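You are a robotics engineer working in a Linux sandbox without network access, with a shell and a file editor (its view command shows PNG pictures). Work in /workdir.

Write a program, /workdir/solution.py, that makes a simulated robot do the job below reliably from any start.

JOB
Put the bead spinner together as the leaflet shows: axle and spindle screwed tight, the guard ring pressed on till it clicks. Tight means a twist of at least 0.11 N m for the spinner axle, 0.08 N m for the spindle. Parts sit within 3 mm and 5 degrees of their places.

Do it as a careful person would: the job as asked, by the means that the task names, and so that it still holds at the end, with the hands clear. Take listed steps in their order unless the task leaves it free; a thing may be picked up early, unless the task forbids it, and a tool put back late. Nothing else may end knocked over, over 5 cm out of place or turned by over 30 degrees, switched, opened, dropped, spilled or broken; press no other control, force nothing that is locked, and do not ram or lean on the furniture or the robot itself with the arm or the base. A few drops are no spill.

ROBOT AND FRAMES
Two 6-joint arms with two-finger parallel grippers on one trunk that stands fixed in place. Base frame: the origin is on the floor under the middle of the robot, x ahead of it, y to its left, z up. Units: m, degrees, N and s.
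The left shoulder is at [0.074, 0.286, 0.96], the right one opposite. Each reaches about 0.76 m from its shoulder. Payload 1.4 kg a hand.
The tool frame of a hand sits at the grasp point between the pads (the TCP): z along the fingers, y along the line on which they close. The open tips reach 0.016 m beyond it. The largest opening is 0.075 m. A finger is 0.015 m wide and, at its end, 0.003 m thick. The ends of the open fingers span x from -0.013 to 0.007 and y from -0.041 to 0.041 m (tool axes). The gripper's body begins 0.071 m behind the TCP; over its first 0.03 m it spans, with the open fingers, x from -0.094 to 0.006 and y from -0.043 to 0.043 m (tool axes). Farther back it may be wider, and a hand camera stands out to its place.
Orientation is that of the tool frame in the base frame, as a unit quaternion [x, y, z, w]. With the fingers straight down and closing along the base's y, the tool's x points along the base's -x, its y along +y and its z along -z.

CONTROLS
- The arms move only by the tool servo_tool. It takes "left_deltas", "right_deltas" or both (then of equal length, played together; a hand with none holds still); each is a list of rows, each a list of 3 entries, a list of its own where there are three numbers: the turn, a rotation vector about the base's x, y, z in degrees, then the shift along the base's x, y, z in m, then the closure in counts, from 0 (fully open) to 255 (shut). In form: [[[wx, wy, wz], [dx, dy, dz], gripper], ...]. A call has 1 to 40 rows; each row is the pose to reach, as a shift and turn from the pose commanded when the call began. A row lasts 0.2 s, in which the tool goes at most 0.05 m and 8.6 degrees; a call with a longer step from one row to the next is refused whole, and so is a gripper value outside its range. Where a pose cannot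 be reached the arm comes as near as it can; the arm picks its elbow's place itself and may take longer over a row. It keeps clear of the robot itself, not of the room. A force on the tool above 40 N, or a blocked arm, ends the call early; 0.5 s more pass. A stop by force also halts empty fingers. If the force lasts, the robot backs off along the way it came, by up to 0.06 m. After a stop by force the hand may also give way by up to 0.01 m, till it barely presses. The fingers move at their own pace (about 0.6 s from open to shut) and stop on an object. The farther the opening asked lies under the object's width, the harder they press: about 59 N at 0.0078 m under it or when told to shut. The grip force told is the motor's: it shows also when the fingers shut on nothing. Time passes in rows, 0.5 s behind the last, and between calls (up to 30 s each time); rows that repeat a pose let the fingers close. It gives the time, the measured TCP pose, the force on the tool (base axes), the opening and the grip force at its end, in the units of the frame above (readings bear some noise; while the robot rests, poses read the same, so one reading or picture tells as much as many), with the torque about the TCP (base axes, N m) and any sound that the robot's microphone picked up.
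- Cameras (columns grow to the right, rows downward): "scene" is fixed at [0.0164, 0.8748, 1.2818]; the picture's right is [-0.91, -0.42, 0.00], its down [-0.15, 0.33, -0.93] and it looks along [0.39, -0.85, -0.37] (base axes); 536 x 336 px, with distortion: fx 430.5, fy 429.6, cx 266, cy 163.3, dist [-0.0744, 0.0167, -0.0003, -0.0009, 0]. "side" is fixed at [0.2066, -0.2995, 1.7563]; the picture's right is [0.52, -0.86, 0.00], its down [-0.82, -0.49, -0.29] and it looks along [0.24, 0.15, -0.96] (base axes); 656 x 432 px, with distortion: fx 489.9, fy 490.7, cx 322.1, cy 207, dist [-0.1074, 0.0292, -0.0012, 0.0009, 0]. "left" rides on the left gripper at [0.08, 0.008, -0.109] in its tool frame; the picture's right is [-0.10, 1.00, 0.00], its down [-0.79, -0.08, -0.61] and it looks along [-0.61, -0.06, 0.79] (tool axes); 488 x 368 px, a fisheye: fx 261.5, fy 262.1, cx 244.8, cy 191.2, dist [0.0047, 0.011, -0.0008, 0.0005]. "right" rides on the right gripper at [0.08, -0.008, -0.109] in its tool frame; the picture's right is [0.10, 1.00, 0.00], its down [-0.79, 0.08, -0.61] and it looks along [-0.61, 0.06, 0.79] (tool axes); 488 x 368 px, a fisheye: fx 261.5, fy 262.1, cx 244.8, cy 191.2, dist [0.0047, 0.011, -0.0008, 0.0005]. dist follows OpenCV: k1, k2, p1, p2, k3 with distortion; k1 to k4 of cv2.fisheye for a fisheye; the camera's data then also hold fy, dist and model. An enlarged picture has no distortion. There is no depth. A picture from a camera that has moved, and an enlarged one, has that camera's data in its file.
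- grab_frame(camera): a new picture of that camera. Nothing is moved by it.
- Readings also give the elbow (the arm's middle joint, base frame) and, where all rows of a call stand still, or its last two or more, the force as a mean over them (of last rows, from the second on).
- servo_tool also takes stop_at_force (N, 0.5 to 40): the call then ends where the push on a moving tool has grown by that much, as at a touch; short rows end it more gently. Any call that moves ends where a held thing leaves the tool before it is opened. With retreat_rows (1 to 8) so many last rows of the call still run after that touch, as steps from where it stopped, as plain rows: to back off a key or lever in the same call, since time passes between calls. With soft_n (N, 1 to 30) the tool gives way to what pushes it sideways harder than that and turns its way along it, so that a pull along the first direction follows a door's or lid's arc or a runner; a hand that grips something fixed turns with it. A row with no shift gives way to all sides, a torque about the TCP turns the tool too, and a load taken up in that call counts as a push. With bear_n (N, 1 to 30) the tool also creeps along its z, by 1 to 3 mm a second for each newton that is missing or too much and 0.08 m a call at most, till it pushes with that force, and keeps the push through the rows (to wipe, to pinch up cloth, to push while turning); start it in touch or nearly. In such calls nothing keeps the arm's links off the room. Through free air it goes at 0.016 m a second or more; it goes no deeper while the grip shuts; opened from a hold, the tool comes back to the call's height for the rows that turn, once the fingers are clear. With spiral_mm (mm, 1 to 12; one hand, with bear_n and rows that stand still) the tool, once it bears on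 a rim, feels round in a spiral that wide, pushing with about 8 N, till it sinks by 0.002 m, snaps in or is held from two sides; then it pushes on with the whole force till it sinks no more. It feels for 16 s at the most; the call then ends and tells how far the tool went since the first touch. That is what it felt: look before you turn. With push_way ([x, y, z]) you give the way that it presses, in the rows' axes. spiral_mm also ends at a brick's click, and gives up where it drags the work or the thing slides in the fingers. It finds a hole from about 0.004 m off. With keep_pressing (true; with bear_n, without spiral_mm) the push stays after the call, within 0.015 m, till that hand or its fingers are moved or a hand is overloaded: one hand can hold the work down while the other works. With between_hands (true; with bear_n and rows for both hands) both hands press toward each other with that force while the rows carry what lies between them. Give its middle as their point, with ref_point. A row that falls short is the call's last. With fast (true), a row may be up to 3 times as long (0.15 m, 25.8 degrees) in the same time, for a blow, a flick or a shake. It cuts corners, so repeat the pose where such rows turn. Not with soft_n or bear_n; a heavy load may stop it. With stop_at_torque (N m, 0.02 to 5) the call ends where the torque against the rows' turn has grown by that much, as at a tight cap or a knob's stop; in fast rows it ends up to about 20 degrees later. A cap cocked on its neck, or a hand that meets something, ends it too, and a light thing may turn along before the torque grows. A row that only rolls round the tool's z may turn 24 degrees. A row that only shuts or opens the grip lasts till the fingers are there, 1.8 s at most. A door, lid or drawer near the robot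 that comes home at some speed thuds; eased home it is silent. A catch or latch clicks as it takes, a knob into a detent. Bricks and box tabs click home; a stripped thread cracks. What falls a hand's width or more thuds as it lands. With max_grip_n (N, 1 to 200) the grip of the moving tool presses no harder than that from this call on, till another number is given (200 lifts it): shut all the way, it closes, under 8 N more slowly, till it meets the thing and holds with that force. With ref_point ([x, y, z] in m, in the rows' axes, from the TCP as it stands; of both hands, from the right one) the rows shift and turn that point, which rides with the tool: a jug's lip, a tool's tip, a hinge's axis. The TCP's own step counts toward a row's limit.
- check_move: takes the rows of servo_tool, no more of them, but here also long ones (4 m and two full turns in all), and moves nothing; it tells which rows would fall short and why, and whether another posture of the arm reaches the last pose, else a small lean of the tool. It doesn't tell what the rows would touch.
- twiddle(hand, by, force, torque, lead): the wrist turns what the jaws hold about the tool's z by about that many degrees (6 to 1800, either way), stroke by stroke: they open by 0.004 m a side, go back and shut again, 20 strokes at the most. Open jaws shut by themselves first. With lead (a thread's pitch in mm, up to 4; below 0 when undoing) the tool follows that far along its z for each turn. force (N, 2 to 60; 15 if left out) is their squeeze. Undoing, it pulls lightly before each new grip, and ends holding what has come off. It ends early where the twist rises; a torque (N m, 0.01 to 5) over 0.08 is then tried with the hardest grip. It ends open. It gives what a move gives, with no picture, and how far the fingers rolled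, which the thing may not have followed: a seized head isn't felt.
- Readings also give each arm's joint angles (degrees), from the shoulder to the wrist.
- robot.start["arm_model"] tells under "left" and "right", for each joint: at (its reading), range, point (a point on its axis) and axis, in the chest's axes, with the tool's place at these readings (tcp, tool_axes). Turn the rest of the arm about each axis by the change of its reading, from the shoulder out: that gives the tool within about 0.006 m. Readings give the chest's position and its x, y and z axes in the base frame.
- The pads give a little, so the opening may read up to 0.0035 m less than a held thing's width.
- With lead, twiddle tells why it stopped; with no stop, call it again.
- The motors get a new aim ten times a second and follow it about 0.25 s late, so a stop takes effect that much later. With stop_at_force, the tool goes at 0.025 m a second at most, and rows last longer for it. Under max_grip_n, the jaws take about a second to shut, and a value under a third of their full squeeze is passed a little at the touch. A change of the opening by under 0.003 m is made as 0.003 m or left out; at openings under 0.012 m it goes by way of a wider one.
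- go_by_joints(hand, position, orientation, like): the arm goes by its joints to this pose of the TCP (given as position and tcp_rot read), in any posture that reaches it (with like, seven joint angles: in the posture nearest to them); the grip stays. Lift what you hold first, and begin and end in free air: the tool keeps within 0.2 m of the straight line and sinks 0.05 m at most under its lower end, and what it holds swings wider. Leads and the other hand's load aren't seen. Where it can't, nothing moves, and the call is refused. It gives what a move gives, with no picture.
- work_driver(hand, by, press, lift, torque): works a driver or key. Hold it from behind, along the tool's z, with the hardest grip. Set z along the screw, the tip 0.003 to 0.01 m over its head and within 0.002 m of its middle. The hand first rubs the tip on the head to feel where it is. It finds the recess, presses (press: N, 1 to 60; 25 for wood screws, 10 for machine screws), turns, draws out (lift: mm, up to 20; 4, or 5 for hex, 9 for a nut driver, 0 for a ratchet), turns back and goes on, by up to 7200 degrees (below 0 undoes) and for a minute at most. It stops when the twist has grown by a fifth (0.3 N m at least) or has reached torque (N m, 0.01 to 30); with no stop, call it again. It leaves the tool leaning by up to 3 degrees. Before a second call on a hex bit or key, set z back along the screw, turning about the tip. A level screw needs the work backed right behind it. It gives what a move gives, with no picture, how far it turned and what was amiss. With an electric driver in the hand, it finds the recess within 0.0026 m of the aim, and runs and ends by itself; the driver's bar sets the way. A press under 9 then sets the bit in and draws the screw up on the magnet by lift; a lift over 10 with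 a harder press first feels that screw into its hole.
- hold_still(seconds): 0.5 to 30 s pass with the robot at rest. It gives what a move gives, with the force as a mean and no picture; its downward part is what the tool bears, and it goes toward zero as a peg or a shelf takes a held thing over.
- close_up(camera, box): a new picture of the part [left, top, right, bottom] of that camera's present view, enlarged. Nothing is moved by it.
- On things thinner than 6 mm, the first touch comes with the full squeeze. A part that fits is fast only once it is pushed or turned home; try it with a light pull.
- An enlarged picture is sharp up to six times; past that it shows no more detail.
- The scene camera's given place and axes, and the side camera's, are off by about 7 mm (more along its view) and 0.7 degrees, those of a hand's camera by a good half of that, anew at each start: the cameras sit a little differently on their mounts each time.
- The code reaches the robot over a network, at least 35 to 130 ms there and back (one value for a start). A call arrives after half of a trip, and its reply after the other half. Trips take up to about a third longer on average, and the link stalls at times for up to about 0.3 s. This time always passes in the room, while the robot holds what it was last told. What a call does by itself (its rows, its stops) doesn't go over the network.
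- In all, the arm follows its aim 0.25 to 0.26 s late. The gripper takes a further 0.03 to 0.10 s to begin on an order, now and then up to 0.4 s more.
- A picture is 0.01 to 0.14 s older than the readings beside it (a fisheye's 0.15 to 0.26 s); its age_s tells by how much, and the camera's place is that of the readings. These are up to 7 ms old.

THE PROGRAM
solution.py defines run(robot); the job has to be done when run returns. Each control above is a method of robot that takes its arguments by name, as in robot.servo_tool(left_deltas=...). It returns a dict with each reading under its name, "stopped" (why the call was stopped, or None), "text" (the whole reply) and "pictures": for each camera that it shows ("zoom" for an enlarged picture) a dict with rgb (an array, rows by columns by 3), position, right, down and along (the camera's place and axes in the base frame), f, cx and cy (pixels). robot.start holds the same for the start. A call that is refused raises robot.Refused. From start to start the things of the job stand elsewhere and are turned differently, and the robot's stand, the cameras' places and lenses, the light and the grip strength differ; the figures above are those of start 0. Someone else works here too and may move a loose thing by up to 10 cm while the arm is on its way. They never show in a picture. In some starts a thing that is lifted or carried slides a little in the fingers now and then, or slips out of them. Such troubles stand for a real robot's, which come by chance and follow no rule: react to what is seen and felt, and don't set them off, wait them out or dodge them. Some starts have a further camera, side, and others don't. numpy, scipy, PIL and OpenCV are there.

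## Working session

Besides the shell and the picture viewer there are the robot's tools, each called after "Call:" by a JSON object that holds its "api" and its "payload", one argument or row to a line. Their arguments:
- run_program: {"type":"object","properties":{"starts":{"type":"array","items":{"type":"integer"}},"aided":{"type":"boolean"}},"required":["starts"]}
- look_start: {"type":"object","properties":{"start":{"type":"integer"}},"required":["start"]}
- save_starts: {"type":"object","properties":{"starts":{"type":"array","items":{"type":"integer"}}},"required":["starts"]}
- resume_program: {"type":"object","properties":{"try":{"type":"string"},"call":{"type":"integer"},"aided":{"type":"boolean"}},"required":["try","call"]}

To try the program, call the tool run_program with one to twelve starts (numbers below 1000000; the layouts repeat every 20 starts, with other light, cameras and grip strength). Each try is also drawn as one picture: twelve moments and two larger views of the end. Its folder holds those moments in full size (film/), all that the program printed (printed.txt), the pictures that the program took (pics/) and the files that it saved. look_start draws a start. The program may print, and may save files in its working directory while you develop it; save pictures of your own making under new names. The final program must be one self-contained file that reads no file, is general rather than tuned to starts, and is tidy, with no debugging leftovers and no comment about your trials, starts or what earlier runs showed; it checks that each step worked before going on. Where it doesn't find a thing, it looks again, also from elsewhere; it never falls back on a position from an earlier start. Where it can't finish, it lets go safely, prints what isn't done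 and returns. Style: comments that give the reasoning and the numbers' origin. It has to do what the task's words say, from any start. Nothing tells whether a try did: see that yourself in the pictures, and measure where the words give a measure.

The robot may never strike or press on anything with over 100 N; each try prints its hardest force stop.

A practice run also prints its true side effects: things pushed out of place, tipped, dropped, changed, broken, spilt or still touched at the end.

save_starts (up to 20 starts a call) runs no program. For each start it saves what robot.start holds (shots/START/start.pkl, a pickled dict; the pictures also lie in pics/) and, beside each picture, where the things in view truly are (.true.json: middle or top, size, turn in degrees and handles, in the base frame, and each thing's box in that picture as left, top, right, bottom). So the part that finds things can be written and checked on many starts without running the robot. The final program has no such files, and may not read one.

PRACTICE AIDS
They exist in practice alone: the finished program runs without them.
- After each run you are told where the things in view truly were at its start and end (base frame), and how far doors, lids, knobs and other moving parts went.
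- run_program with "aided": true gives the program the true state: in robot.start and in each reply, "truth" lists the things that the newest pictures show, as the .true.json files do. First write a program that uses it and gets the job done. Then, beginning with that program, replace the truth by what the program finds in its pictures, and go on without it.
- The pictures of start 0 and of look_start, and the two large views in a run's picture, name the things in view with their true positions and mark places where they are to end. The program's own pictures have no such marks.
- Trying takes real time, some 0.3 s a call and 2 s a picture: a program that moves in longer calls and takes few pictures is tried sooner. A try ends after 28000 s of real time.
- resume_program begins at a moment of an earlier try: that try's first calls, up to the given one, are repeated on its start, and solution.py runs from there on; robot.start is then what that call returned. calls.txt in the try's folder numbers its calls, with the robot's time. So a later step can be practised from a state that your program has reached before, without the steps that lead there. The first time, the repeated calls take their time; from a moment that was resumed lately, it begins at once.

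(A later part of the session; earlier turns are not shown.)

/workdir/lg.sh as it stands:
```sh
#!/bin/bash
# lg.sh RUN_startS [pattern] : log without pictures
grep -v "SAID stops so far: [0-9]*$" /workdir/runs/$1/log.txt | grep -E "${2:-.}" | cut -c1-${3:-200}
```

```bash
cd /workdir; ./lg.sh 059_start207 . 170 | awk '/DROPPED/{n++} n>=2' | head -110
```

```text
 109  257.5 DROPPED axle 7 24 [467.  -85.4 838. ] T:r axle [0.459, -0.117] y15 t105 z0.727
 109  257.5 TROUBLE test drop [('screw_in_axle', 1907), ('stand_axle_up', 1899), ('put_in', 1745), ('trav', 2264), ('travel', 1405), ('fol', 2270)]
 114  269.9   o029 l sight 0.80/87 s0.3 [-0.4 -0.8  0.   0.  -0.1 -0.2]
 116  273.1   o030 l sight 0.70/155 s0.9 [ 0.7  1.1 -0.  -0.3  0.2 -0. ]
 118  276.3   o031 l sight 0.79/90 s1.0 [ 0.3 -0.3 -0.6 -0.1  0.1 -0.1]
 121  285.0   o032 r sight 0.85/131 s0.5 [-0.   0.2 -0.1  0.  -0.1  0. ]
 123  288.3   o033 r sight 0.89/132 s1.2 [-0.7 -0.6  0.4  0.2  0.   0.2]
 125  290.4   o034 r sight 0.71/118 s0.9 [ 0.3  0.1 -0.4  0.2  0.1  0.2]
 125  290.4 FOUND foot [510.   93.7] 95 rack [438.8 -62.5] axle (455, -118, 749, 108, 104) earing (349, -52, 771, 0, 0) sleeve (391, -56, 775, 0, 0) earing (432, -61, 771
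 127  314.6 INSPECTED axle [ 453.6 -120.8  750.1] 109 104 T:r axle [0.459, -0.117] y15 t105 z0.727
 132  329.0   o035 r AXLE 0.76/189 s1.2 [-0.9  7.1 -1.4 -0.4 -0.1  0.5]
 137  333.7   o036 r AXLE 0.72/201 s0.2 [ 0.2  0.1  0.2 -0.1 -0.  -0.1]
 140  337.8 AT axle right hd 109 lean 5 room 35 miss [-0.7 -0.4 -0.6]
 141  339.6 shut right 0.0248
 146  351.9 press 1 short [-0.5 -1.1 -0.3]
 149  355.6 INSPECTED axle [ 413.  -157.5  750.1] -70 104 T:r axle [0.418, -0.155] y-154 t105 z0.728
 153  362.8   o037 r AXLE 0.48/190 s1.2 [ 0.2 -1.3 -3.1 -0.3 -0.1 -0.3]
 155  364.6   o038 r AXLE 0.64/208 s1.1 [-1.5  0.1 -0.8  0.5  0.2  3.6]
 156  366.7 AT axle right hd -70 lean 5 room 32 miss [-0.3 -0.4 -0.4]
 157  368.4 shut right 0.0248
 161  375.5 press 1 short [-1.2 -1.3 -2. ]
 166  385.5 INSPECTED axle [ 388.2 -135.2  750.1] -59 104 T:r axle [0.393, -0.139] y-146 t105 z0.728
 170  394.6   o039 r AXLE 0.77/198 s1.2 [-1.2 -6.8 -2.   0.1  0.  -0.6]
 172  396.3   o040 r AXLE 0.76/216 s0.7 [ 0.3 -0.2 -0.8  0.2  0.1  0.1]
 174  399.5 AT axle right hd -59 lean 19 room 46 miss [0.5 0.4 0.5]
 175  401.9 shut right 0.0068
 177  404.3   o041 r AXLE 0.83/150 s1.0 [-0.7  0.6 -0.2 -0.  -0.   0.1]
 179  411.4   o042 r sight 0.90/212 s1.8 [-0.9 -0.2  0.1  0.1  0.1 -0.1]
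 180  411.4   o043 r AXLE 0.80/148 s0.1 [ 0.1 -0.  -0.   0.1 -0.  -0. ]
 184  415.6 MISS right [-1.3 -1.2 -5.9]
 185  415.6   o044 r FOOT 0.97/102 s1.2 [-0.7  0.6  1.  -0.2  0.1 -0.1]
 186  415.6   o045 r AXLE 0.84/148 s0.1 [ 0.1  0.  -0.  -0.   0.   0. ]
 188  417.0   o046 r FOOT 0.77/141 s1.6 [-1.1  0.4  0.7  0.3 -0.1 -0.2]
 193  422.5 press 1.5 short [-1.4  1.  -0.1]
 200  440.0   o047 l AXLE 0.54/164 s0.6 [ 2.3  0.   1.5  0.1 -0.1 -0. ]
 202  441.7   o048 l AXLE 0.64/212 s0.6 [-0.2  1.8  0.2  0.1 -0.2  0. ]
 203  443.9 AT axle left hd -9 lean 30 room 72 miss [-0.5  0.  -0.2]
 204  445.6 shut left 0.0064
 206  448.0   o049 l AXLE 0.69/150 s0.7 [ 0.4  0.4  0.2  0.   0.1 -0. ]
 208  450.1   o050 l sight 0.98/228 s1.0 [ 0.  -0.3  0.1  0.1  0.1  0.1]
 209  450.1   o051 l AXLE 0.67/149 s0.2 [ 0.  -0.   0.1  0.1  0.   0. ]
 212  452.3   o052 l FOOT 0.85/110 s1.8 [ 1.5 -0.4  0.2  0.1 -0.5  0.5]
 213  452.3   o053 l AXLE 0.67/149 s0.2 [ 0.2 -0.1 -0.1 -0.  -0.   0. ]
 216  454.7   o054 l FOOT 0.87/106 s2.0 [-0.9  0.9 -1.3  0.2  0.2  0.2]
 221  460.2 press 1.5 short [-0.5  0.1  2.5]
 223  462.0   o055 l AXLE 0.73/142 s0.9 [-0.2  0.7 -0.4  0.2 -0.3 -0. ]
 228  465.9   o056 l FOOT 0.03/99 s1.2 [ 0.4 -0.9  0.7  0.   0.1 -0. ]
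 232  470.5 press 1.5 short [ 2.  -0.4  3.7]
 234  472.2   o057 l AXLE 0.67/150 s1.1 [-0.2  0.8 -0.5  0.1 -0.1 -0. ]
 236  473.4   o058 l FOOT 0.02/102 s0.8 [ 0.2 -0.5  0.6 -0.   0.   0. ]
 240  478.1 press 1.5 short [ 2.1 -0.3  3.8]
 242  479.8   o059 l AXLE 0.67/151 s1.1 [ 0.1  0.8 -0.4  0.1 -0.1 -0. ]
 247  483.8   o060 l FOOT 0.15/110 s2.4 [-0.1 -0.  -0.  -0.4 -0.1  1.1]
 250  487.5 press 1.5 short [ 1.9 -0.3  3.5]
 252  489.2   o061 l AXLE 0.70/150 s0.9 [-0.   0.7 -0.4  0.1 -0.  -0. ]
 255  491.3   o062 l FOOT 0.01/101 s1.6 [ 0.1 -0.9  1.1 -0.3 -0.2 -0.1]
 260  496.8 press 1.5 short [-0.4  0.4  3.7]
 262  498.5   o063 l AXLE 0.67/151 s1.1 [ 0.3  0.7 -0.4  0.  -0.1 -0. ]
 265  500.6   o064 l FOOT 0.03/101 s1.1 [ 0.7  0.   0.8 -0.1  0.   0.1]
 270  506.2 press 1.5 short [ 2.  -0.6  3.9]
 272  507.9   o065 l AXLE 0.68/151 s0.9 [ 0.2  0.7 -0.4  0.2 -0.1 -0. ]
 274  509.1   o066 l FOOT 0.03/102 s2.5 [ 2.1  0.1  1.  -0.   0.4 -0. ]
 279  514.6 press 1.5 short [-0.  -0.6  4. ]
 281  516.4   o067 l AXLE 0.68/151 s0.7 [-0.3  0.5 -0.1 -0.1  0.1 -0. ]
 284  518.4   o068 l FOOT 0.03/101 s2.5 [ 2.2  0.   1.  -0.1  0.1  0.2]
 289  524.0 press 1.5 short [0.3 0.6 4. ]
 291  525.7   o069 l AXLE 0.68/150 s1.1 [-0.1  0.9 -0.5  0.1 -0.1 -0. ]
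 293  526.8   o070 l FOOT 0.10/99 s2.8 [ 1.9 -0.5  1.9 -0.1 -0.1  0.1]
 298  532.3 press 1.5 short [0.6 0.2 4. ]
 299  534.1 TROUBLE the axle does not go in [('screw_in_axle', 1908), ('mount', 1834), ('put_in', 1776)]
 302  539.5 MISS left [-18.2  13.  -25.5]
 302  539.5 TROUBLE the left hand has met something [('recover', 2097), ('put_aside', 1722), ('lay_down', 1706), ('settle', 2250), ('settle', 900)]
 315  565.1 FOUND foot [509.4  93.3] 94 rack [439.5 -64.3] axle None earing (349, -51, 771, 0, 0) sleeve (391, -56, 775, 0, 0) earing (434, -65, 771, 0, 0) bowl (516, 250
 316  565.1   o071 l AXLE 0.69/152 s1.8 [-0.3 -1.2  0.2 -1.2  1.3  0.2]
 319  576.1   o072 l AXLE 0.69/153 s1.0 [-0.5  0.7  0.3  1.1  0.4 -0. ]
 322  579.7   o073 l FOOT 0.02/128 s0.2 [-0.2 -0.2  0.2 -0.  -0.  -0.2]
 323  579.7   o074 l FOOT 0.03/137 s0.9 [-3.3 -3.2  0.3  0.2  0.  -0.5]
 324  579.7   o075 l AXLE 0.64/152 s0.9 [-0.3  0.8  0.4  0.9  0.3  0. ]
 328  583.2   o076 l FOOT 0.74/82 s7.6 [ 2.  -9.   9.4  3.6 -2.1 -7.1]
 329  583.2   o077 l FOOT 0.47/137 s7.0 [-1.  -8.4 11.   4.7 -2.9 -5.6]
 329  583.2 TROUBLE the place for the axle is not to be seen [('screw_in_axle', 1908), ('mount', 1834), ('put_in', 1765)]
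 331  585.2   o078 l AXLE 0.67/153 s1.5 [-0.   1.3 -0.8  0.4  0.1 -0. ]
 334  588.6   o079 l AXLE 0.65/153 s0.4 [-0.2 -0.1 -0.1 -0.3 -0.1 -0. ]
 336  591.5   o080 l FOOT 0.04/166 s2.4 [ 3.1 -1.   8.6  0.6 -0.4 -0.4]
 337  591.5   o081 l FOOT 0.03/177 s1.8 [ 6.4  1.5  7.2  0.5 -0.1 -0.2]
 338  591.5   o082 l AXLE 0.63/153 s1.1 [-0.4 -0.8 -0.2 -0.1  0.1  0. ]
 340  593.1   o083 l FOOT 0.16/161 s2.2 [ 3.8 -3.   4.   1.5  0.1 -1.1]
 341  593.1   o084 l FOOT 0.13/157 s2.6 [10.9 -0.5  3.9 -0.2  1.9  0.3]
 341  593.1 TROUBLE the place for the axle is not to be seen [('screw_in_axle', 1908), ('mount', 1834), ('put_in', 1765)]
 344  600.2 MISS left [-15.   11.3 -26.4]
 344  600.2 TROUBLE the left hand has met something [('recover', 2097), ('put_aside', 1722), ('lay_down', 1706), ('settle', 2250), ('settle', 900)]
 345  600.2   o085 l AXLE 0.60/159 s3.3 [ 0.3  2.9 -2.1  2.4  0.5  0.2]
 348  602.6   o086 l AXLE 0.64/158 s1.6 [0.2 1.4 0.2 1.8 0.1 0. ]
 352  607.0   o087 l FOOT 0.02/122 s0.3 [-1.2  0.1  0.4  0.1  0.   0.1]
 353  607.0   o088 l FOOT 0.02/126 s0.6 [ 1.7 -1.7  2.3 -0.2 -0.   0. ]
 354  607.0   o089 l AXLE 0.64/161 s0.6 [-0.   0.6  0.1  0.7  0.   0. ]
 358  611.5 MISS left [ 0.7 -3.7  5.2]
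 359  611.5   o090 l FOOT 0.10/111 s1.3 [-0.8 -0.1  2.7  1.1 -0.3  0.4]
 360  611.5   o091 l FOOT 0.10/124 s1.3 [-0.1 -5.4 -0.6 -0.1 -0.9 -0.6]
 360  611.5 TROUBLE the place for the axle is not to be seen [('screw_in_axle', 1908), ('mount', 1834), ('put_in', 1765)]
 362  613.5   o092 l AXLE 0.67/163 s1.9 [ 0.5  1.8 -1.   0.7 -0.2 -0.1]
 365  618.7   o093 l AXLE 0.60/162 s0.3 [-0.2 -0.2  0.2 -0.  -0.1  0. ]
 370  624.5   o094 l FOOT 0.31/164 s2.6 [-2.3 -2.7 -0.1  0.2 -0.2  3. ]
 371  624.5   o095 l FOOT 0.31/183 s2.6 [-2.4 -2.7  0.4  0.1  0.6  2.9]
 372  624.5   o096 l AXLE 0.63/163 s0.1 [-0.  -0.   0.1 -0.   0.1  0. ]
 375  627.1   o097 l FOOT 0.26/192 s2.6 [ 1.  -1.1 -2.  -0.1  0.3  3. ]
 376  627.1   o098 l FOOT 0.23/211 s2.6 [ 0.1 -1.2 -2.1 -0.1  0.4  3. ]
 376  627.1 TROUBLE the place for the axle is not to be seen [('screw_in_axle', 1908), ('mount', 1834), ('put_in', 1765)]
 378  631.4 SAID left hand out of reach, approached as far as the arm can: row 3 (row 3: the arm would meet the other arm; short by 0.015 m and 4.0 degrees)
 378  631.4 TROUBLE the left arm fell short [('recover', 2097), ('put_aside', 1722), ('lay_down', 1704), ('trav', 2264), ('travel', 1405), ('fol', 2271), ('follow', 872),
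```

```bash
cd /workdir && ls && wc -l src/*.py && cat mk.sh && cat src/g_handling.py
```

```text
dev
ed.py
lg.sh
mk.sh
mont.py
ov.sh
pics
runs
shots
show.py
sm.py
solution.py
src
src_old1
src_old2
src_old3
src_old4
src_old5
src_old6
st_bowl.pkl
st_bowlhover.pkl
st_collar.pkl
st_holding.pkl
st_hover.pkl
st_hover22.pkl
st_hover29.pkl
st_hover45.pkl
st_in.pkl
st_on22.pkl
st_on29.pkl
st_on45.pkl
st_open.pkl
st_pinched.pkl
st_prepress.pkl
st_pressed.pkl
st_ring.pkl
st_seated.pkl
st_sgrip.pkl
st_shover.pkl
st_speck0.pkl
st_stack.pkl
st_t0.pkl
st_t1.pkl
st_t2.pkl
start0
tr.py
v
   176 src/a_geometry.py
   381 src/b_vision.py
    51 src/c_parts.py
   317 src/d_hands.py
   203 src/e_finding.py
   198 src/f_bench.py
   472 src/g_handling.py
   338 src/h_job.py
  2136 total
#!/bin/bash
cd /workdir; cat src/[a-z]_*.py dev/lab.py "$@" > solution.py; python -c "import ast;ast.parse(open('solution.py').read())"


# ---------------------------------------------------------------- taking and bringing things

class Bench:
    """The two hands, what they know of the things before them, and how they handle them."""

    def __init__(self, robot):
        self.calibration = Calibration()
        self.hands = {side: Hand(robot, side, self.calibration) for side in ARM_BASE}
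        self.parts = kit()
        self.axle, *self.stack, self.bowl, self.ring, self.spindle, self.needle = self.parts
        self.rack, self.surveys = None, 0
        self.shunned = []              # (side, tool pose) at which the present step has gone wrong
        self.clutter, self.front, self.left = np.zeros((0, 3)), 0.0, 0.0

    # -- what is where

    @property
    def foot(self):
        return self.calibration.foot

    def seat(self, part):
        return self.foot @ pose(part.seat)

    def place(self, part):
        return raised(self.seat(part), part.proud) if part.mounted else part.place

    def holder(self, part):
        return next((hand for hand in self.hands.values() if hand.part is part), None)

    def boards(self):
        return [(FOOT, self.foot)] * bool(self.surveys) + [(RACK, self.rack)] * (self.rack is not None)

    def fixtures(self):
        return self.boards() + [(PEG, self.rack @ pose(x * X)) for x in PEGS if self.rack is not None]

    def placed(self, but):
        return [part for part in self.parts if part is not but and self.place(part) is not None]

    def things(self, but=None):
        """(shape, pose) of all that is known to stand or lie about."""
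        return self.fixtures() + [(part.shape, self.place(part)) for part in self.placed(but)]

    def space(self, but=None, more=(), push=0):
        return Space([self.clutter, *more]
                     + [carry(place, shape.surface(4 * MM)[0]) for shape, place in self.fixtures()]
                     + [carry(self.place(part), part.bulk) for part in self.placed(but)], push, self.shunned)

    def covers(self, hand, shapes, near, but=None):
        """What may hide these shapes at a point from a hand's camera."""
        things = self.things(but) + ([(hand.part.shape, hand.tool @ hand.held)] if hand.part else [])
        return [(shape, place) for shape, place in things if shape not in shapes
                and np.linalg.norm(carry(place, shape.middle) - near) < shape.size / 2 + 0.09]

    # -- getting about

    def travel(self, hand, target):
        """Take the lowest way on which the hand, and the part in it, stay clear of everything."""
        side, start, other = hand.side, hand.meant, self.hands[OTHER[hand.side]]
        space = self.space(more=[carry(other.tool, gripper(round(other.opening, 3)))])

        def gap(tool):
            bulk = carry(tool @ hand.held, hand.part.bulk) if hand.part else tool[None, :3, 3]
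            return min(space.clearance(tool, hand.opening), space.distance(bulk), bulk[:, 2].min() - TABLE)

        ends = [joints_for(side, start), joints_for(side, target)]
        if ends[1] is None:
            raise Trouble(f"the {side} arm cannot reach there")
        enough, ways = min(0.02, 0.8 * gap(start), 0.8 * gap(target)), []
        for lift in (None, 0, 0.03, 0.06, 0.1, 0.15, 0.21):
            over = [overhead(side, t, max(start[2, 3], target[2, 3]) + lift)
                    for t in (start, target) if lift is not None]
            path = sweep(side, [ends[0], *over, ends[1]])
            ways.append((-min(gap(t) for a, b in zip([start] + path, path)
                              for t in straight(a, b, 0.02, 5)), path))
            if -ways[-1][0] >= enough:
                break
        hand.follow(cheapest(ways)[1])

    def park(self, hand):
        if np.linalg.norm((hand.meant - PARKED[hand.side])[:3, 3]) > 0.04:
            self.travel(hand, PARKED[hand.side])

    def use(self, side):
        """That hand, with the other one out of its way."""
        self.park(self.hands[OTHER[side]])
        return self.hands[side]

    # -- looking

    def sight(self, hand):
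        """Fit the foot in the whole view, which tells where the hand really is."""
        view, calibration = hand.picture(), self.calibration
        if not hand.part:
            hand.find_mount(view.lens)
            view.mount = hand.mount

        def fit_foot():
            return Fit(view, FOOT, self.foot, calibration.foot_spread(hand),
                       self.covers(hand, [FOOT], self.foot[:3, 3]))

        def other_places():
            if self.surveys:
                yield self.foot
            found = search([view], FOOT, [resting(FOOT)], rise=8 * MM)
            if found and found.merit > 0.5:
                # What is built on it hides the marks that tell the foot's ends apart.
                flipped = self.axle.mounted and found.pose[:3, 0] @ self.foot[:3, 0] < 0
                yield found.pose @ pose(r=rot(Z, 180 * flipped))

        # A foot that has slid along one of its sides still fits by half, so any doubt is followed up.
        fit = fit_foot() if self.surveys else None
        for place in other_places() if fit is None or fit.support < 0.8 else ():
            before = calibration.state.copy(), calibration.cov.copy()
            calibration.foot_is_near(place)
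            anew = fit_foot()
            if anew.count > 40 and anew.support > max(0.6, fit.support + 0.1 if fit else 0):
                fit, self.surveys = anew, max(1, self.surveys)
            else:
                calibration.state, calibration.cov = before
        seen = fit is not None and fit.support > 0.55 and fit.count > 25
        if seen:
            calibration.observe(hand, fit)
        return view, seen

    def look(self, hand, shape, place, doubt, but=None, detail=None):
        """Fit a shape in an enlarged picture of where it should be, or of one point of it."""
        middle = carry(place, shape.middle) if detail is None else detail
        size = 0.65 * shape.size if detail is None else 0.05
        view = hand.picture(middle, size + 2 * np.sqrt(doubt.diagonal()[:3].max()))
        own = [member for member, _ in shape.members] if isinstance(shape, Stack) else [shape]
        return Fit(view, shape, place, doubt, self.covers(hand, own, middle, but))

    def hand_over(self, point, unlike=()):
        """Bring a hand's camera over a point, as steeply as there is room for and from another side
        than these earlier tool poses, and give that hand."""
        space = self.space()
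        _, side, tool = cheapest(
            [(space.cost(side, tool, WIDEST) + angle(tool[:3, 2], -Z) / 30, side, tool)
             for side in self.hands for turn in range(-75, 76, 25) for tool in lookouts(side, point, turn, 0.22)
             if all(angle(tool[:3, 1], earlier[:3, 1]) > 45 for earlier in unlike)], "no camera gets near enough")
        self.travel(self.use(side), tool)
        return self.hands[side]

    def inspect(self, part, hand=None):
        """See from close by just how a loose part rests. One that lies may have tipped, which hardly
        shows from square to its axis, so a close call gets a look from another side. One that has
        gone astray may also lean on something."""
        shape, rests, tools, scores, askew = part.shape, part.rests_like(part.place), [], 0, None
        while rests:
            middle = carry(part.place, shape.middle)
            hand = hand if hand and not tools else self.hand_over(middle, tools)
            tools.append(hand.meant)
            doubt = 10 * MM if part.astray and len(tools) == 1 else 7 * MM
            view = hand.picture(middle, shape.size + 0.01 * part.astray)
            fits = [Fit(view, shape, place, rest_spread(shape, place, doubt, 2 * MM))
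                    for rest in rests for place in [at_rest(shape, rest, part.place, self.boards())]]
            places = [at_rest(shape, rest, fit.pose, self.boards()) for rest, fit in zip(rests, fits)]
            supports = [fit.support for fit in fits]
            if part.astray:
                # With more freedom an outline always fits a little better, so that counts for less.
                askew = free_fit(view, shape, part.place, askew)
                places, supports = places + [squared(shape, askew.pose, 0)], supports + [askew.support - 0.12]
            scores = scores + np.array(supports)
            best = scores.argmax()
            if scores[best] < 0.33 * len(tools):
                break
            part.place = places[best]
            sure = np.sum(scores[:len(rests)] > scores[best] - 0.15) == 1 if best < len(rests) else len(tools) > 1
            if sure or len(tools) == 3:
                return
        self.lose(part)

    def survey(self):
        """Look over the table with both hands, from other places each time, and find everything."""
        for x, y, heading in ((0.34, 0.06, -25), (0.33, -0.04, -45), (0.34, 0.18, -10), (0.42, 0.04, -30)):
            if not self.surveys:
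                self.travel(self.use("left"), pose([x, y, 1.02], leaning(heading, 20)))
                self.sight(self.hands["left"])
        if not self.surveys:
            raise Trouble("the foot is not to be seen")
        views, change = [], (0, -20, 15)[(self.surveys - 1) % 3]
        self.surveys += 1
        for side, hand in self.hands.items():
            outward = -ARM_SIGN[side]
            for back, aside, turn in ((0.02, 0, -25), (0.06, 0.07, 35), (0.06, 0.18, 0)):
                point = self.foot[:3, 3] + [-back, outward * aside, 0]
                for tool in lookouts(side, point, outward * (turn + change), 0.33)[:1]:
                    self.travel(self.use(side), tool)
                    views.append((self.sight(hand)[0], self.foot))
        # Each view stands right against the foot as that was reckoned at the time.
        for view, foot_then in views:
            if np.linalg.norm(difference(foot_then, self.foot)[:3]) < 0.02:
                view.tool = self.foot @ inv(foot_then) @ view.tool
        self.find_all([view for view, _ in views])

    def find_all(self, views):
        """Find the rack and the loose parts, the big ones first: what is found is not taken twice."""
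        loose = [part for part in self.parts if not part.mounted and not self.holder(part)]
        self.rack = None
        for part in loose:
            part.place = None
        fit = search(views, RACK, [resting(RACK)], self.things())
        if fit and fit.merit > 0.5:
            self.rack = squared(RACK, fit.pose)
            if self.rack[0, 0] < 0:                    # the needle's end is the far one
                self.rack = self.rack @ pose(r=rot(Z, 180))
        for part in sorted(loose, key=lambda part: (part.slot is not None, part.astray, part.seat[2])):
            self.find(views, part)
        self.clutter, self.front, self.left = clutter(views, self.things())

    def find(self, views, part):
        """Look for a part in its slot, and then all over the table. One that has gone astray may also
        have fallen into its seat or the foot's wide hole, or onto other things."""
        pockets = [(carry(self.rack, part.slot), False)] if self.rack is not None and part.slot is not None else []
        if part.astray and part is self.axle:
            pockets.append((carry(self.foot, AXLE_IN_HOLE), False))
        if part.astray and not part.threaded:
            pockets.append((carry(self.foot, part.seat), True))
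        for point, seated in pockets:
            merit, place = stands_at(views, part.shape, pose(point), self.things() if seated else self.boards())
            # Much of a bearing's outline is polished steel, which fits poorly.
            if merit > (0.32 if part.shape is BEARING else 0.55):
                part.place, part.mounted, part.astray = None if seated else place, seated, False
                return
        others = [(shape, place) for shape, place in self.things()
                  if (telling_colours(part.shape) & set(shape.colours) if part.astray else isinstance(shape, Lathe))]
        fit = search(views, part.shape, part.rests_like(part.rests[0]), others, self.boards(), part.astray)
        # Bowl and ring are plain to see, and other wood is half like the bowl: they must fit better.
        if fit and fit.merit > (0.58 if part in (self.bowl, self.ring) else 0.42):
            part.place = squared(part.shape, fit.pose)
            if not part.astray:
                rest = min(part.rests, key=lambda rest: abs(rest[2, 2] - fit.pose[2, 2]))
                part.place = at_rest(part.shape, rest, fit.pose, ())

    # -- taking

    def approach(self, side, part, tool, opening, alone=True):
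        """Come down to a pose at a part, looking at it on the way. Gives the hand and the part's pose."""
        hand, place = self.use(side) if alone else self.hands[side], self.place(part)
        relative = inv(place) @ tool
        rocking = spread(0, [3, 3, 0], lever=0.035 * Z) if part.base else 0
        hand.open(opening)
        self.travel(hand, raised(tool, part.standoff))
        doubts = 7 * MM, 3 * MM
        # The wide foot tells its distance much better than the axle that stands on it.
        if part is self.axle and part.mounted and self.sight(hand)[1]:
            place, doubts = self.place(part), (2 * MM, 2 * MM)
        for height, doubt in zip((part.standoff, 0.02), doubts):
            hand.settle(raised(place @ relative, height), 2 * MM)
            fit = self.look(hand, part.shape, place, rest_spread(part.shape, place, doubt, doubt / 2.5) + rocking, part)
            if fit.support < 0.25 or fit.surprise > 5:
                self.lose(part)
            middle = carry(fit.pose, part.shape.middle)
            place = (shifted(place, middle - carry(place, part.shape.middle)) if place[2, 2] > 0.9
                     else squared(part.shape, fit.pose))
            hand.queue(straight(hand.meant, raised(place @ relative, height)))       # aside first, then down
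        hand.settle(place @ relative, 1.2 * MM, 6 * MM)
        return hand, place

    @staticmethod
    def lose(part):
        part.place, part.mounted, part.astray = None, part.mounted and part.fast, True
        raise Trouble(f"the {part.name} is not where it should be")

    def shut_on(self, hand, part, width, squeeze):
        """Grip a part. Any other opening than its width means a miss, or a part that is caught askew."""
        opening = hand.opening
        hand.shut(squeeze)
        if not hand.holds(width):
            hand.open(opening)
            self.lose(part)

    def take(self, part, side, tool, held, width, opening):
        hand, _ = self.approach(side, part, tool, opening)
        self.shut_on(hand, part, width, 30)
        miss = (hand.meant - hand.tool)[:3, 3]
        if miss[2] > 3.5 * MM:
            hand.open(opening)
            raise Trouble(f"the fingers may have taken what the {part.name} rests on as well")
        part.place, part.mounted, part.astray = None, False, False
        hand.part, hand.held_support = part, None
        hand.held = shifted(held, miss @ hand.tool[:3, :3] * [1, 0, 1])      # the pads centre it
        hand.go(raised(hand.tool, 0.035), 6 * MM)
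        return hand

    def check_grip(self, hand):
        """See how the part sits in the fingers now. It may have slid, or swung between the pads."""
        def fit_near(place, slide, sway):
            return self.look(hand, hand.part.shape, place, spread(
                [slide, 0.7 * MM, slide], [1.5, sway, 1.5], hand.tool[:3, :3], place[:3, 3] - carry(hand.tool, PAD)))

        if not hand.is_holding:
            raise Trouble(f"the {hand.part.name} has slipped out of the fingers")
        fit = fit_near(hand.tool @ hand.held, 1 * MM, 1.2)
        if fit.support < 0.75 * (hand.held_support or 0.85) or fit.surprise > 4:
            # A wide search also finds false fits, so it has to do clearly better.
            anew = fit_near(fit_near(hand.tool @ hand.held, 6 * MM, 20).pose, 2 * MM, 3)
            fit = anew if anew.support > fit.support + 0.05 else fit
        if fit.support < 0.35:
            raise Trouble(f"the {hand.part.name} is not as it should be in the fingers")
        hand.held, hand.held_support = inv(fit.view.tool) @ fit.pose, fit.support

    def let_go(self, hand, opening, height):
        hand.open(opening)
        hand.part = None
        hand.go(raised(hand.tool, height), 0.012)

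    def ways_to_fetch(self, part, grips=None, goals=None):
        """A function that gives the cheapest (cost, side, tool pose, grip), if any, in which to take
        the part from a place and bring it to one of the goals, which are poses on the foot."""
        space = self.space(part)
        goals = [self.foot @ goal for goal in goals or all_round(pose(part.seat + 5 * MM * Z))]
        ends = [(cheapest(space.ways(side, goals, held, part.opening, 0.08)), side, held)
                for side in self.hands for held in grips or part.grips]

        def way(place):
            return cheapest([(cost + end[0], side, tool, held) for end, side, held in ends if end
                             for cost, tool in space.ways(side, sides_of(place), held, part.opening, part.standoff)])

        return way

    def lay_ready(self, part, way):
        """See to it that there is a way to fetch a loose part, by laying it anew if need be."""
        if part.place[2, 2] < 0.9 and not part.astray:
            self.inspect(part)
        for _ in range(3):
            if way(part.place):
                return
            self.lay_anew(part, lambda place: (way(place) or [np.inf])[0])
        raise Trouble(f"no arm can take the {part.name} as it has to be put in")

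    def fetch(self, part, *how):
        way = self.ways_to_fetch(part, *how)
        self.lay_ready(part, way)
        return self.take(part, *way(part.place)[1:], part.width, part.opening)

    # -- laying down

    def free_places(self, part, near, rests):
        """Ways for a part to rest on the table, well clear of all else and of the edges."""
        spots = plan_grid(0.02).reshape(-1, 3)
        room = self.space(part).tree.query(spots + 0.01 * Z)[0] - part.shape.size / 2
        free = ((room > 8 * MM) & (spots[:, 0] > max(0.25, self.front + 0.04))
                & (spots[:, 0] < min(0.48, self.foot[0, 3] + 0.04)) & (spots[:, 1] < self.left - 0.05))
        merit = 6 * np.minimum(room, 0.03) - np.linalg.norm((spots - near)[:, :2], axis=1)
        chosen = []
        for spot in spots[free][np.argsort(-merit[free])]:
            if len(chosen) < 5 and all(np.linalg.norm(spot - other) > 0.05 for other in chosen):
                chosen.append(spot)
        return [pose(spot * [1, 1, 0], rot(Z, heading)) @ rest
                for spot in chosen for rest in rests for heading in range(0, 360, 15)]

    def lay_anew(self, part, later):
        """Take a part and lay it where the cost of what comes later is least. Where it rests close
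        to something, its other holds are tried, then all with the fingers less open and less room."""
        # A sleeve that is pinched by its ends cannot be stood up, only laid down again.
        places = self.free_places(part, part.place[:3, 3], part.rests[:2 if part.shape is SLEEVE else 1])
        afters = [later(place) + 2 * np.linalg.norm((place - part.place)[:3, 3]) for place in places]
        # With the part at the fingers' straight edge, they need no room on that side of it.
        at_edge = [(part.width, [shifted(held, 3 * MM * X) for held in part.grips])]
        space, holds = self.space(part), part.holds if part.place[2, 2] < 0.5 else at_edge
        for (spare, least), (width, grips) in itertools.product(((14, 4), (6, 4), (6, 2)), holds):
            opening = width + spare * MM
            takes = [(*way, side, held) for side in self.hands for held in grips for way in [cheapest(
                space.ways(side, sides_of(part.place), held, opening, part.standoff, least * MM))] if way]
            best = cheapest([(cost + space.cost(side, place @ inv(held), opening, 0.04) + 2 * after,
                              side, tool, held, place)
                             for place, after in zip(places, afters) if np.isfinite(after)
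                             for cost, tool, side, held in takes])
            if best:
                return self.lay_down(self.take(part, *best[1:4], width, opening), best[4])
        raise Trouble(f"no arm has room at the {part.name}")

    def lay_down(self, hand, place):
        part = hand.part
        self.travel(hand, raised(place @ inv(hand.held), 0.035))
        tool = place @ inv(hand.held)
        hand.settle(raised(tool, 8 * MM), 2 * MM)
        hand.lower(raised(tool, -2 * MM), 1, PAD)
        self.let_go(hand, min(hand.opening + 20 * MM, WIDEST), part.standoff)
        part.place = place
        self.inspect(part, hand)

    def put_aside(self, hand):
        """Lay or stand what the hand holds on a free place, or else set it down just as it is held.
        The fingertips may reach below it."""
        part, space, now = hand.part, self.space(), hand.tool @ hand.held
        lowest = np.vstack([carry(now, part.bulk), carry(hand.tool, gripper(WIDEST))])[:, 2].min()
        as_held = shifted(now, (TABLE - lowest) * Z - carry(now, part.shape.middle) * [1, 1, 0])
        ways = [(penalty + space.cost(hand.side, place @ inv(hand.held), hand.opening + 20 * MM, 0.035), place)
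                for rest, penalty in ((part.rests[0], 0), (resting(part.shape), 0), (as_held, 10))
                for place in self.free_places(part, hand.tool[:3, 3], [raised(rest, 4 * MM)])]
        part.astray = True
        self.lay_down(hand, cheapest(ways, "there is no place to lay it down")[1])

    # -- putting in

    def best_turn(self, hand, goals, rise):
        """How the held part is turned at the best of these poses on the foot."""
        self.check_grip(hand)
        ways = self.space().ways(hand.side, [self.foot @ goal for goal in goals], hand.held, hand.part.opening, rise)
        return (cheapest(ways, f"the hand has no room to put the {hand.part.name} in")[1] @ hand.held)[:3, :3]

    def put_in(self, hand, turn, mark, mouth, depths, heights):
        """Bring the held part over a point on the foot, turned so, and lower it till it has gone in.

        The mark is what the camera steers by, as (shape, pose on the foot). The part's lower end
        goes in at the mouth, and must then sink to each of the depths in turn. The looks are taken
        from these heights above the mouth."""
        part, (shape, on_foot) = hand.part, mark
        entry = inv(on_foot) @ pose(mouth)

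        def over(height, aside=0):
            return pose(carry(place, entry[:3, 3]) + height * Z + aside, turn) @ inv(hand.held)

        place = self.foot @ on_foot
        self.travel(hand, over(heights[0]))
        # In level fingers the camera loses sight of the foot, and the arm sags in another way.
        doubt = spread(1.3 * MM, 0.5) if self.sight(hand)[1] else spread(4 * MM, 1.2)
        if np.linalg.norm((self.foot @ on_foot - place)[:3, 3]) > 0.02:
            raise Trouble("the foot has been moved")
        place, seen = self.foot @ on_foot, False
        ahead = unit((hand.tool[:3, 2] - hand.tool[:3, 0]) * [1, 1, 0])
        # A picture tells the distance worst, so misses are tried nearer and farther first.
        for along, across in ((0, 0), (1.4, 0), (-1.4, 0), (2.8, 0), (-2.8, 0), (0.7, 1.2), (-0.7, -1.2),
                              (0.7, -1.2), (-0.7, 1.2)):
            for height in heights:
                self.check_grip(hand)
                hand.settle(over(height))
                for wider in (False,) if seen else (False, True):
                    fit = self.look(hand, shape, place, doubt + wider * spread(4 * MM, 0),
                                    detail=carry(place, entry[:3, 3]) if shape is FOOT else None)
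                    if fit.support > (0.55 if shape is FOOT else 0.38) + 0.2 * (wider or fit.surprise > 4):
                        place, seen, doubt = fit.pose, True, spread(1 * MM, 0.5)
                        break
            if not seen:
                raise Trouble(f"the place for the {part.name} is not to be seen")
            heights, aside = heights[-1:], (along * ahead + across * np.cross(Z, ahead)) * MM
            hand.settle(over(2.5 * MM, aside), 0.6 * MM, 0.01)
            for depth in depths:
                hand.lower(over(-depth, aside), 1.5, hand.held[:3, 3])
                if (hand.tool @ hand.held - place @ entry)[2, 3] > -0.6 * depth:
                    break
            else:
                return
            hand.queue([hand.meant])
            hand.go(over(5 * MM, aside), 3 * MM)
        raise Trouble(f"the {part.name} does not go in")

    def confirm(self, hand, part, proud):
        """See that a part which was let go sits so far above its seat."""
        part.mounted, part.proud = True, proud
        limit = 4.5 * MM if self.sight(hand)[1] else 9 * MM
        place = self.place(part)
        if part.base:
            # The bowl rocks on its bearings, and with it all that it carries.
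            base = self.place(part.base)
            fit = self.look(hand, part.base.shape, base, spread(limit, [2, 2, 0.01]), part.base)
            if fit.support > 0.5 and fit.count > 120:
                place, limit = fit.pose @ inv(base) @ place, 4.5 * MM
        fit = self.look(hand, part.shape, place, spread(limit / 2, [0.8, 0.8, 0.01]), part)
        if fit.support < 0.25:
            self.lose(part)
        # A screw that stays standing has caught: turning sets it right, and lifting takes the work along.
        part.fast |= part.threaded
        # One that is caught on its way stands too high; to the sides, the picture is less sure.
        off = carry(fit.pose, part.bulk[:, 2:] * Z) - carry(place, part.bulk[:, 2:] * Z)
        if not part.fast and np.linalg.norm(off * [0.5, 0.5, 1], axis=1).max() > limit:
            part.mounted, part.place, part.astray = False, squared(part.shape, fit.pose), True
            raise Trouble(f"the {part.name} does not sit as it should")
```

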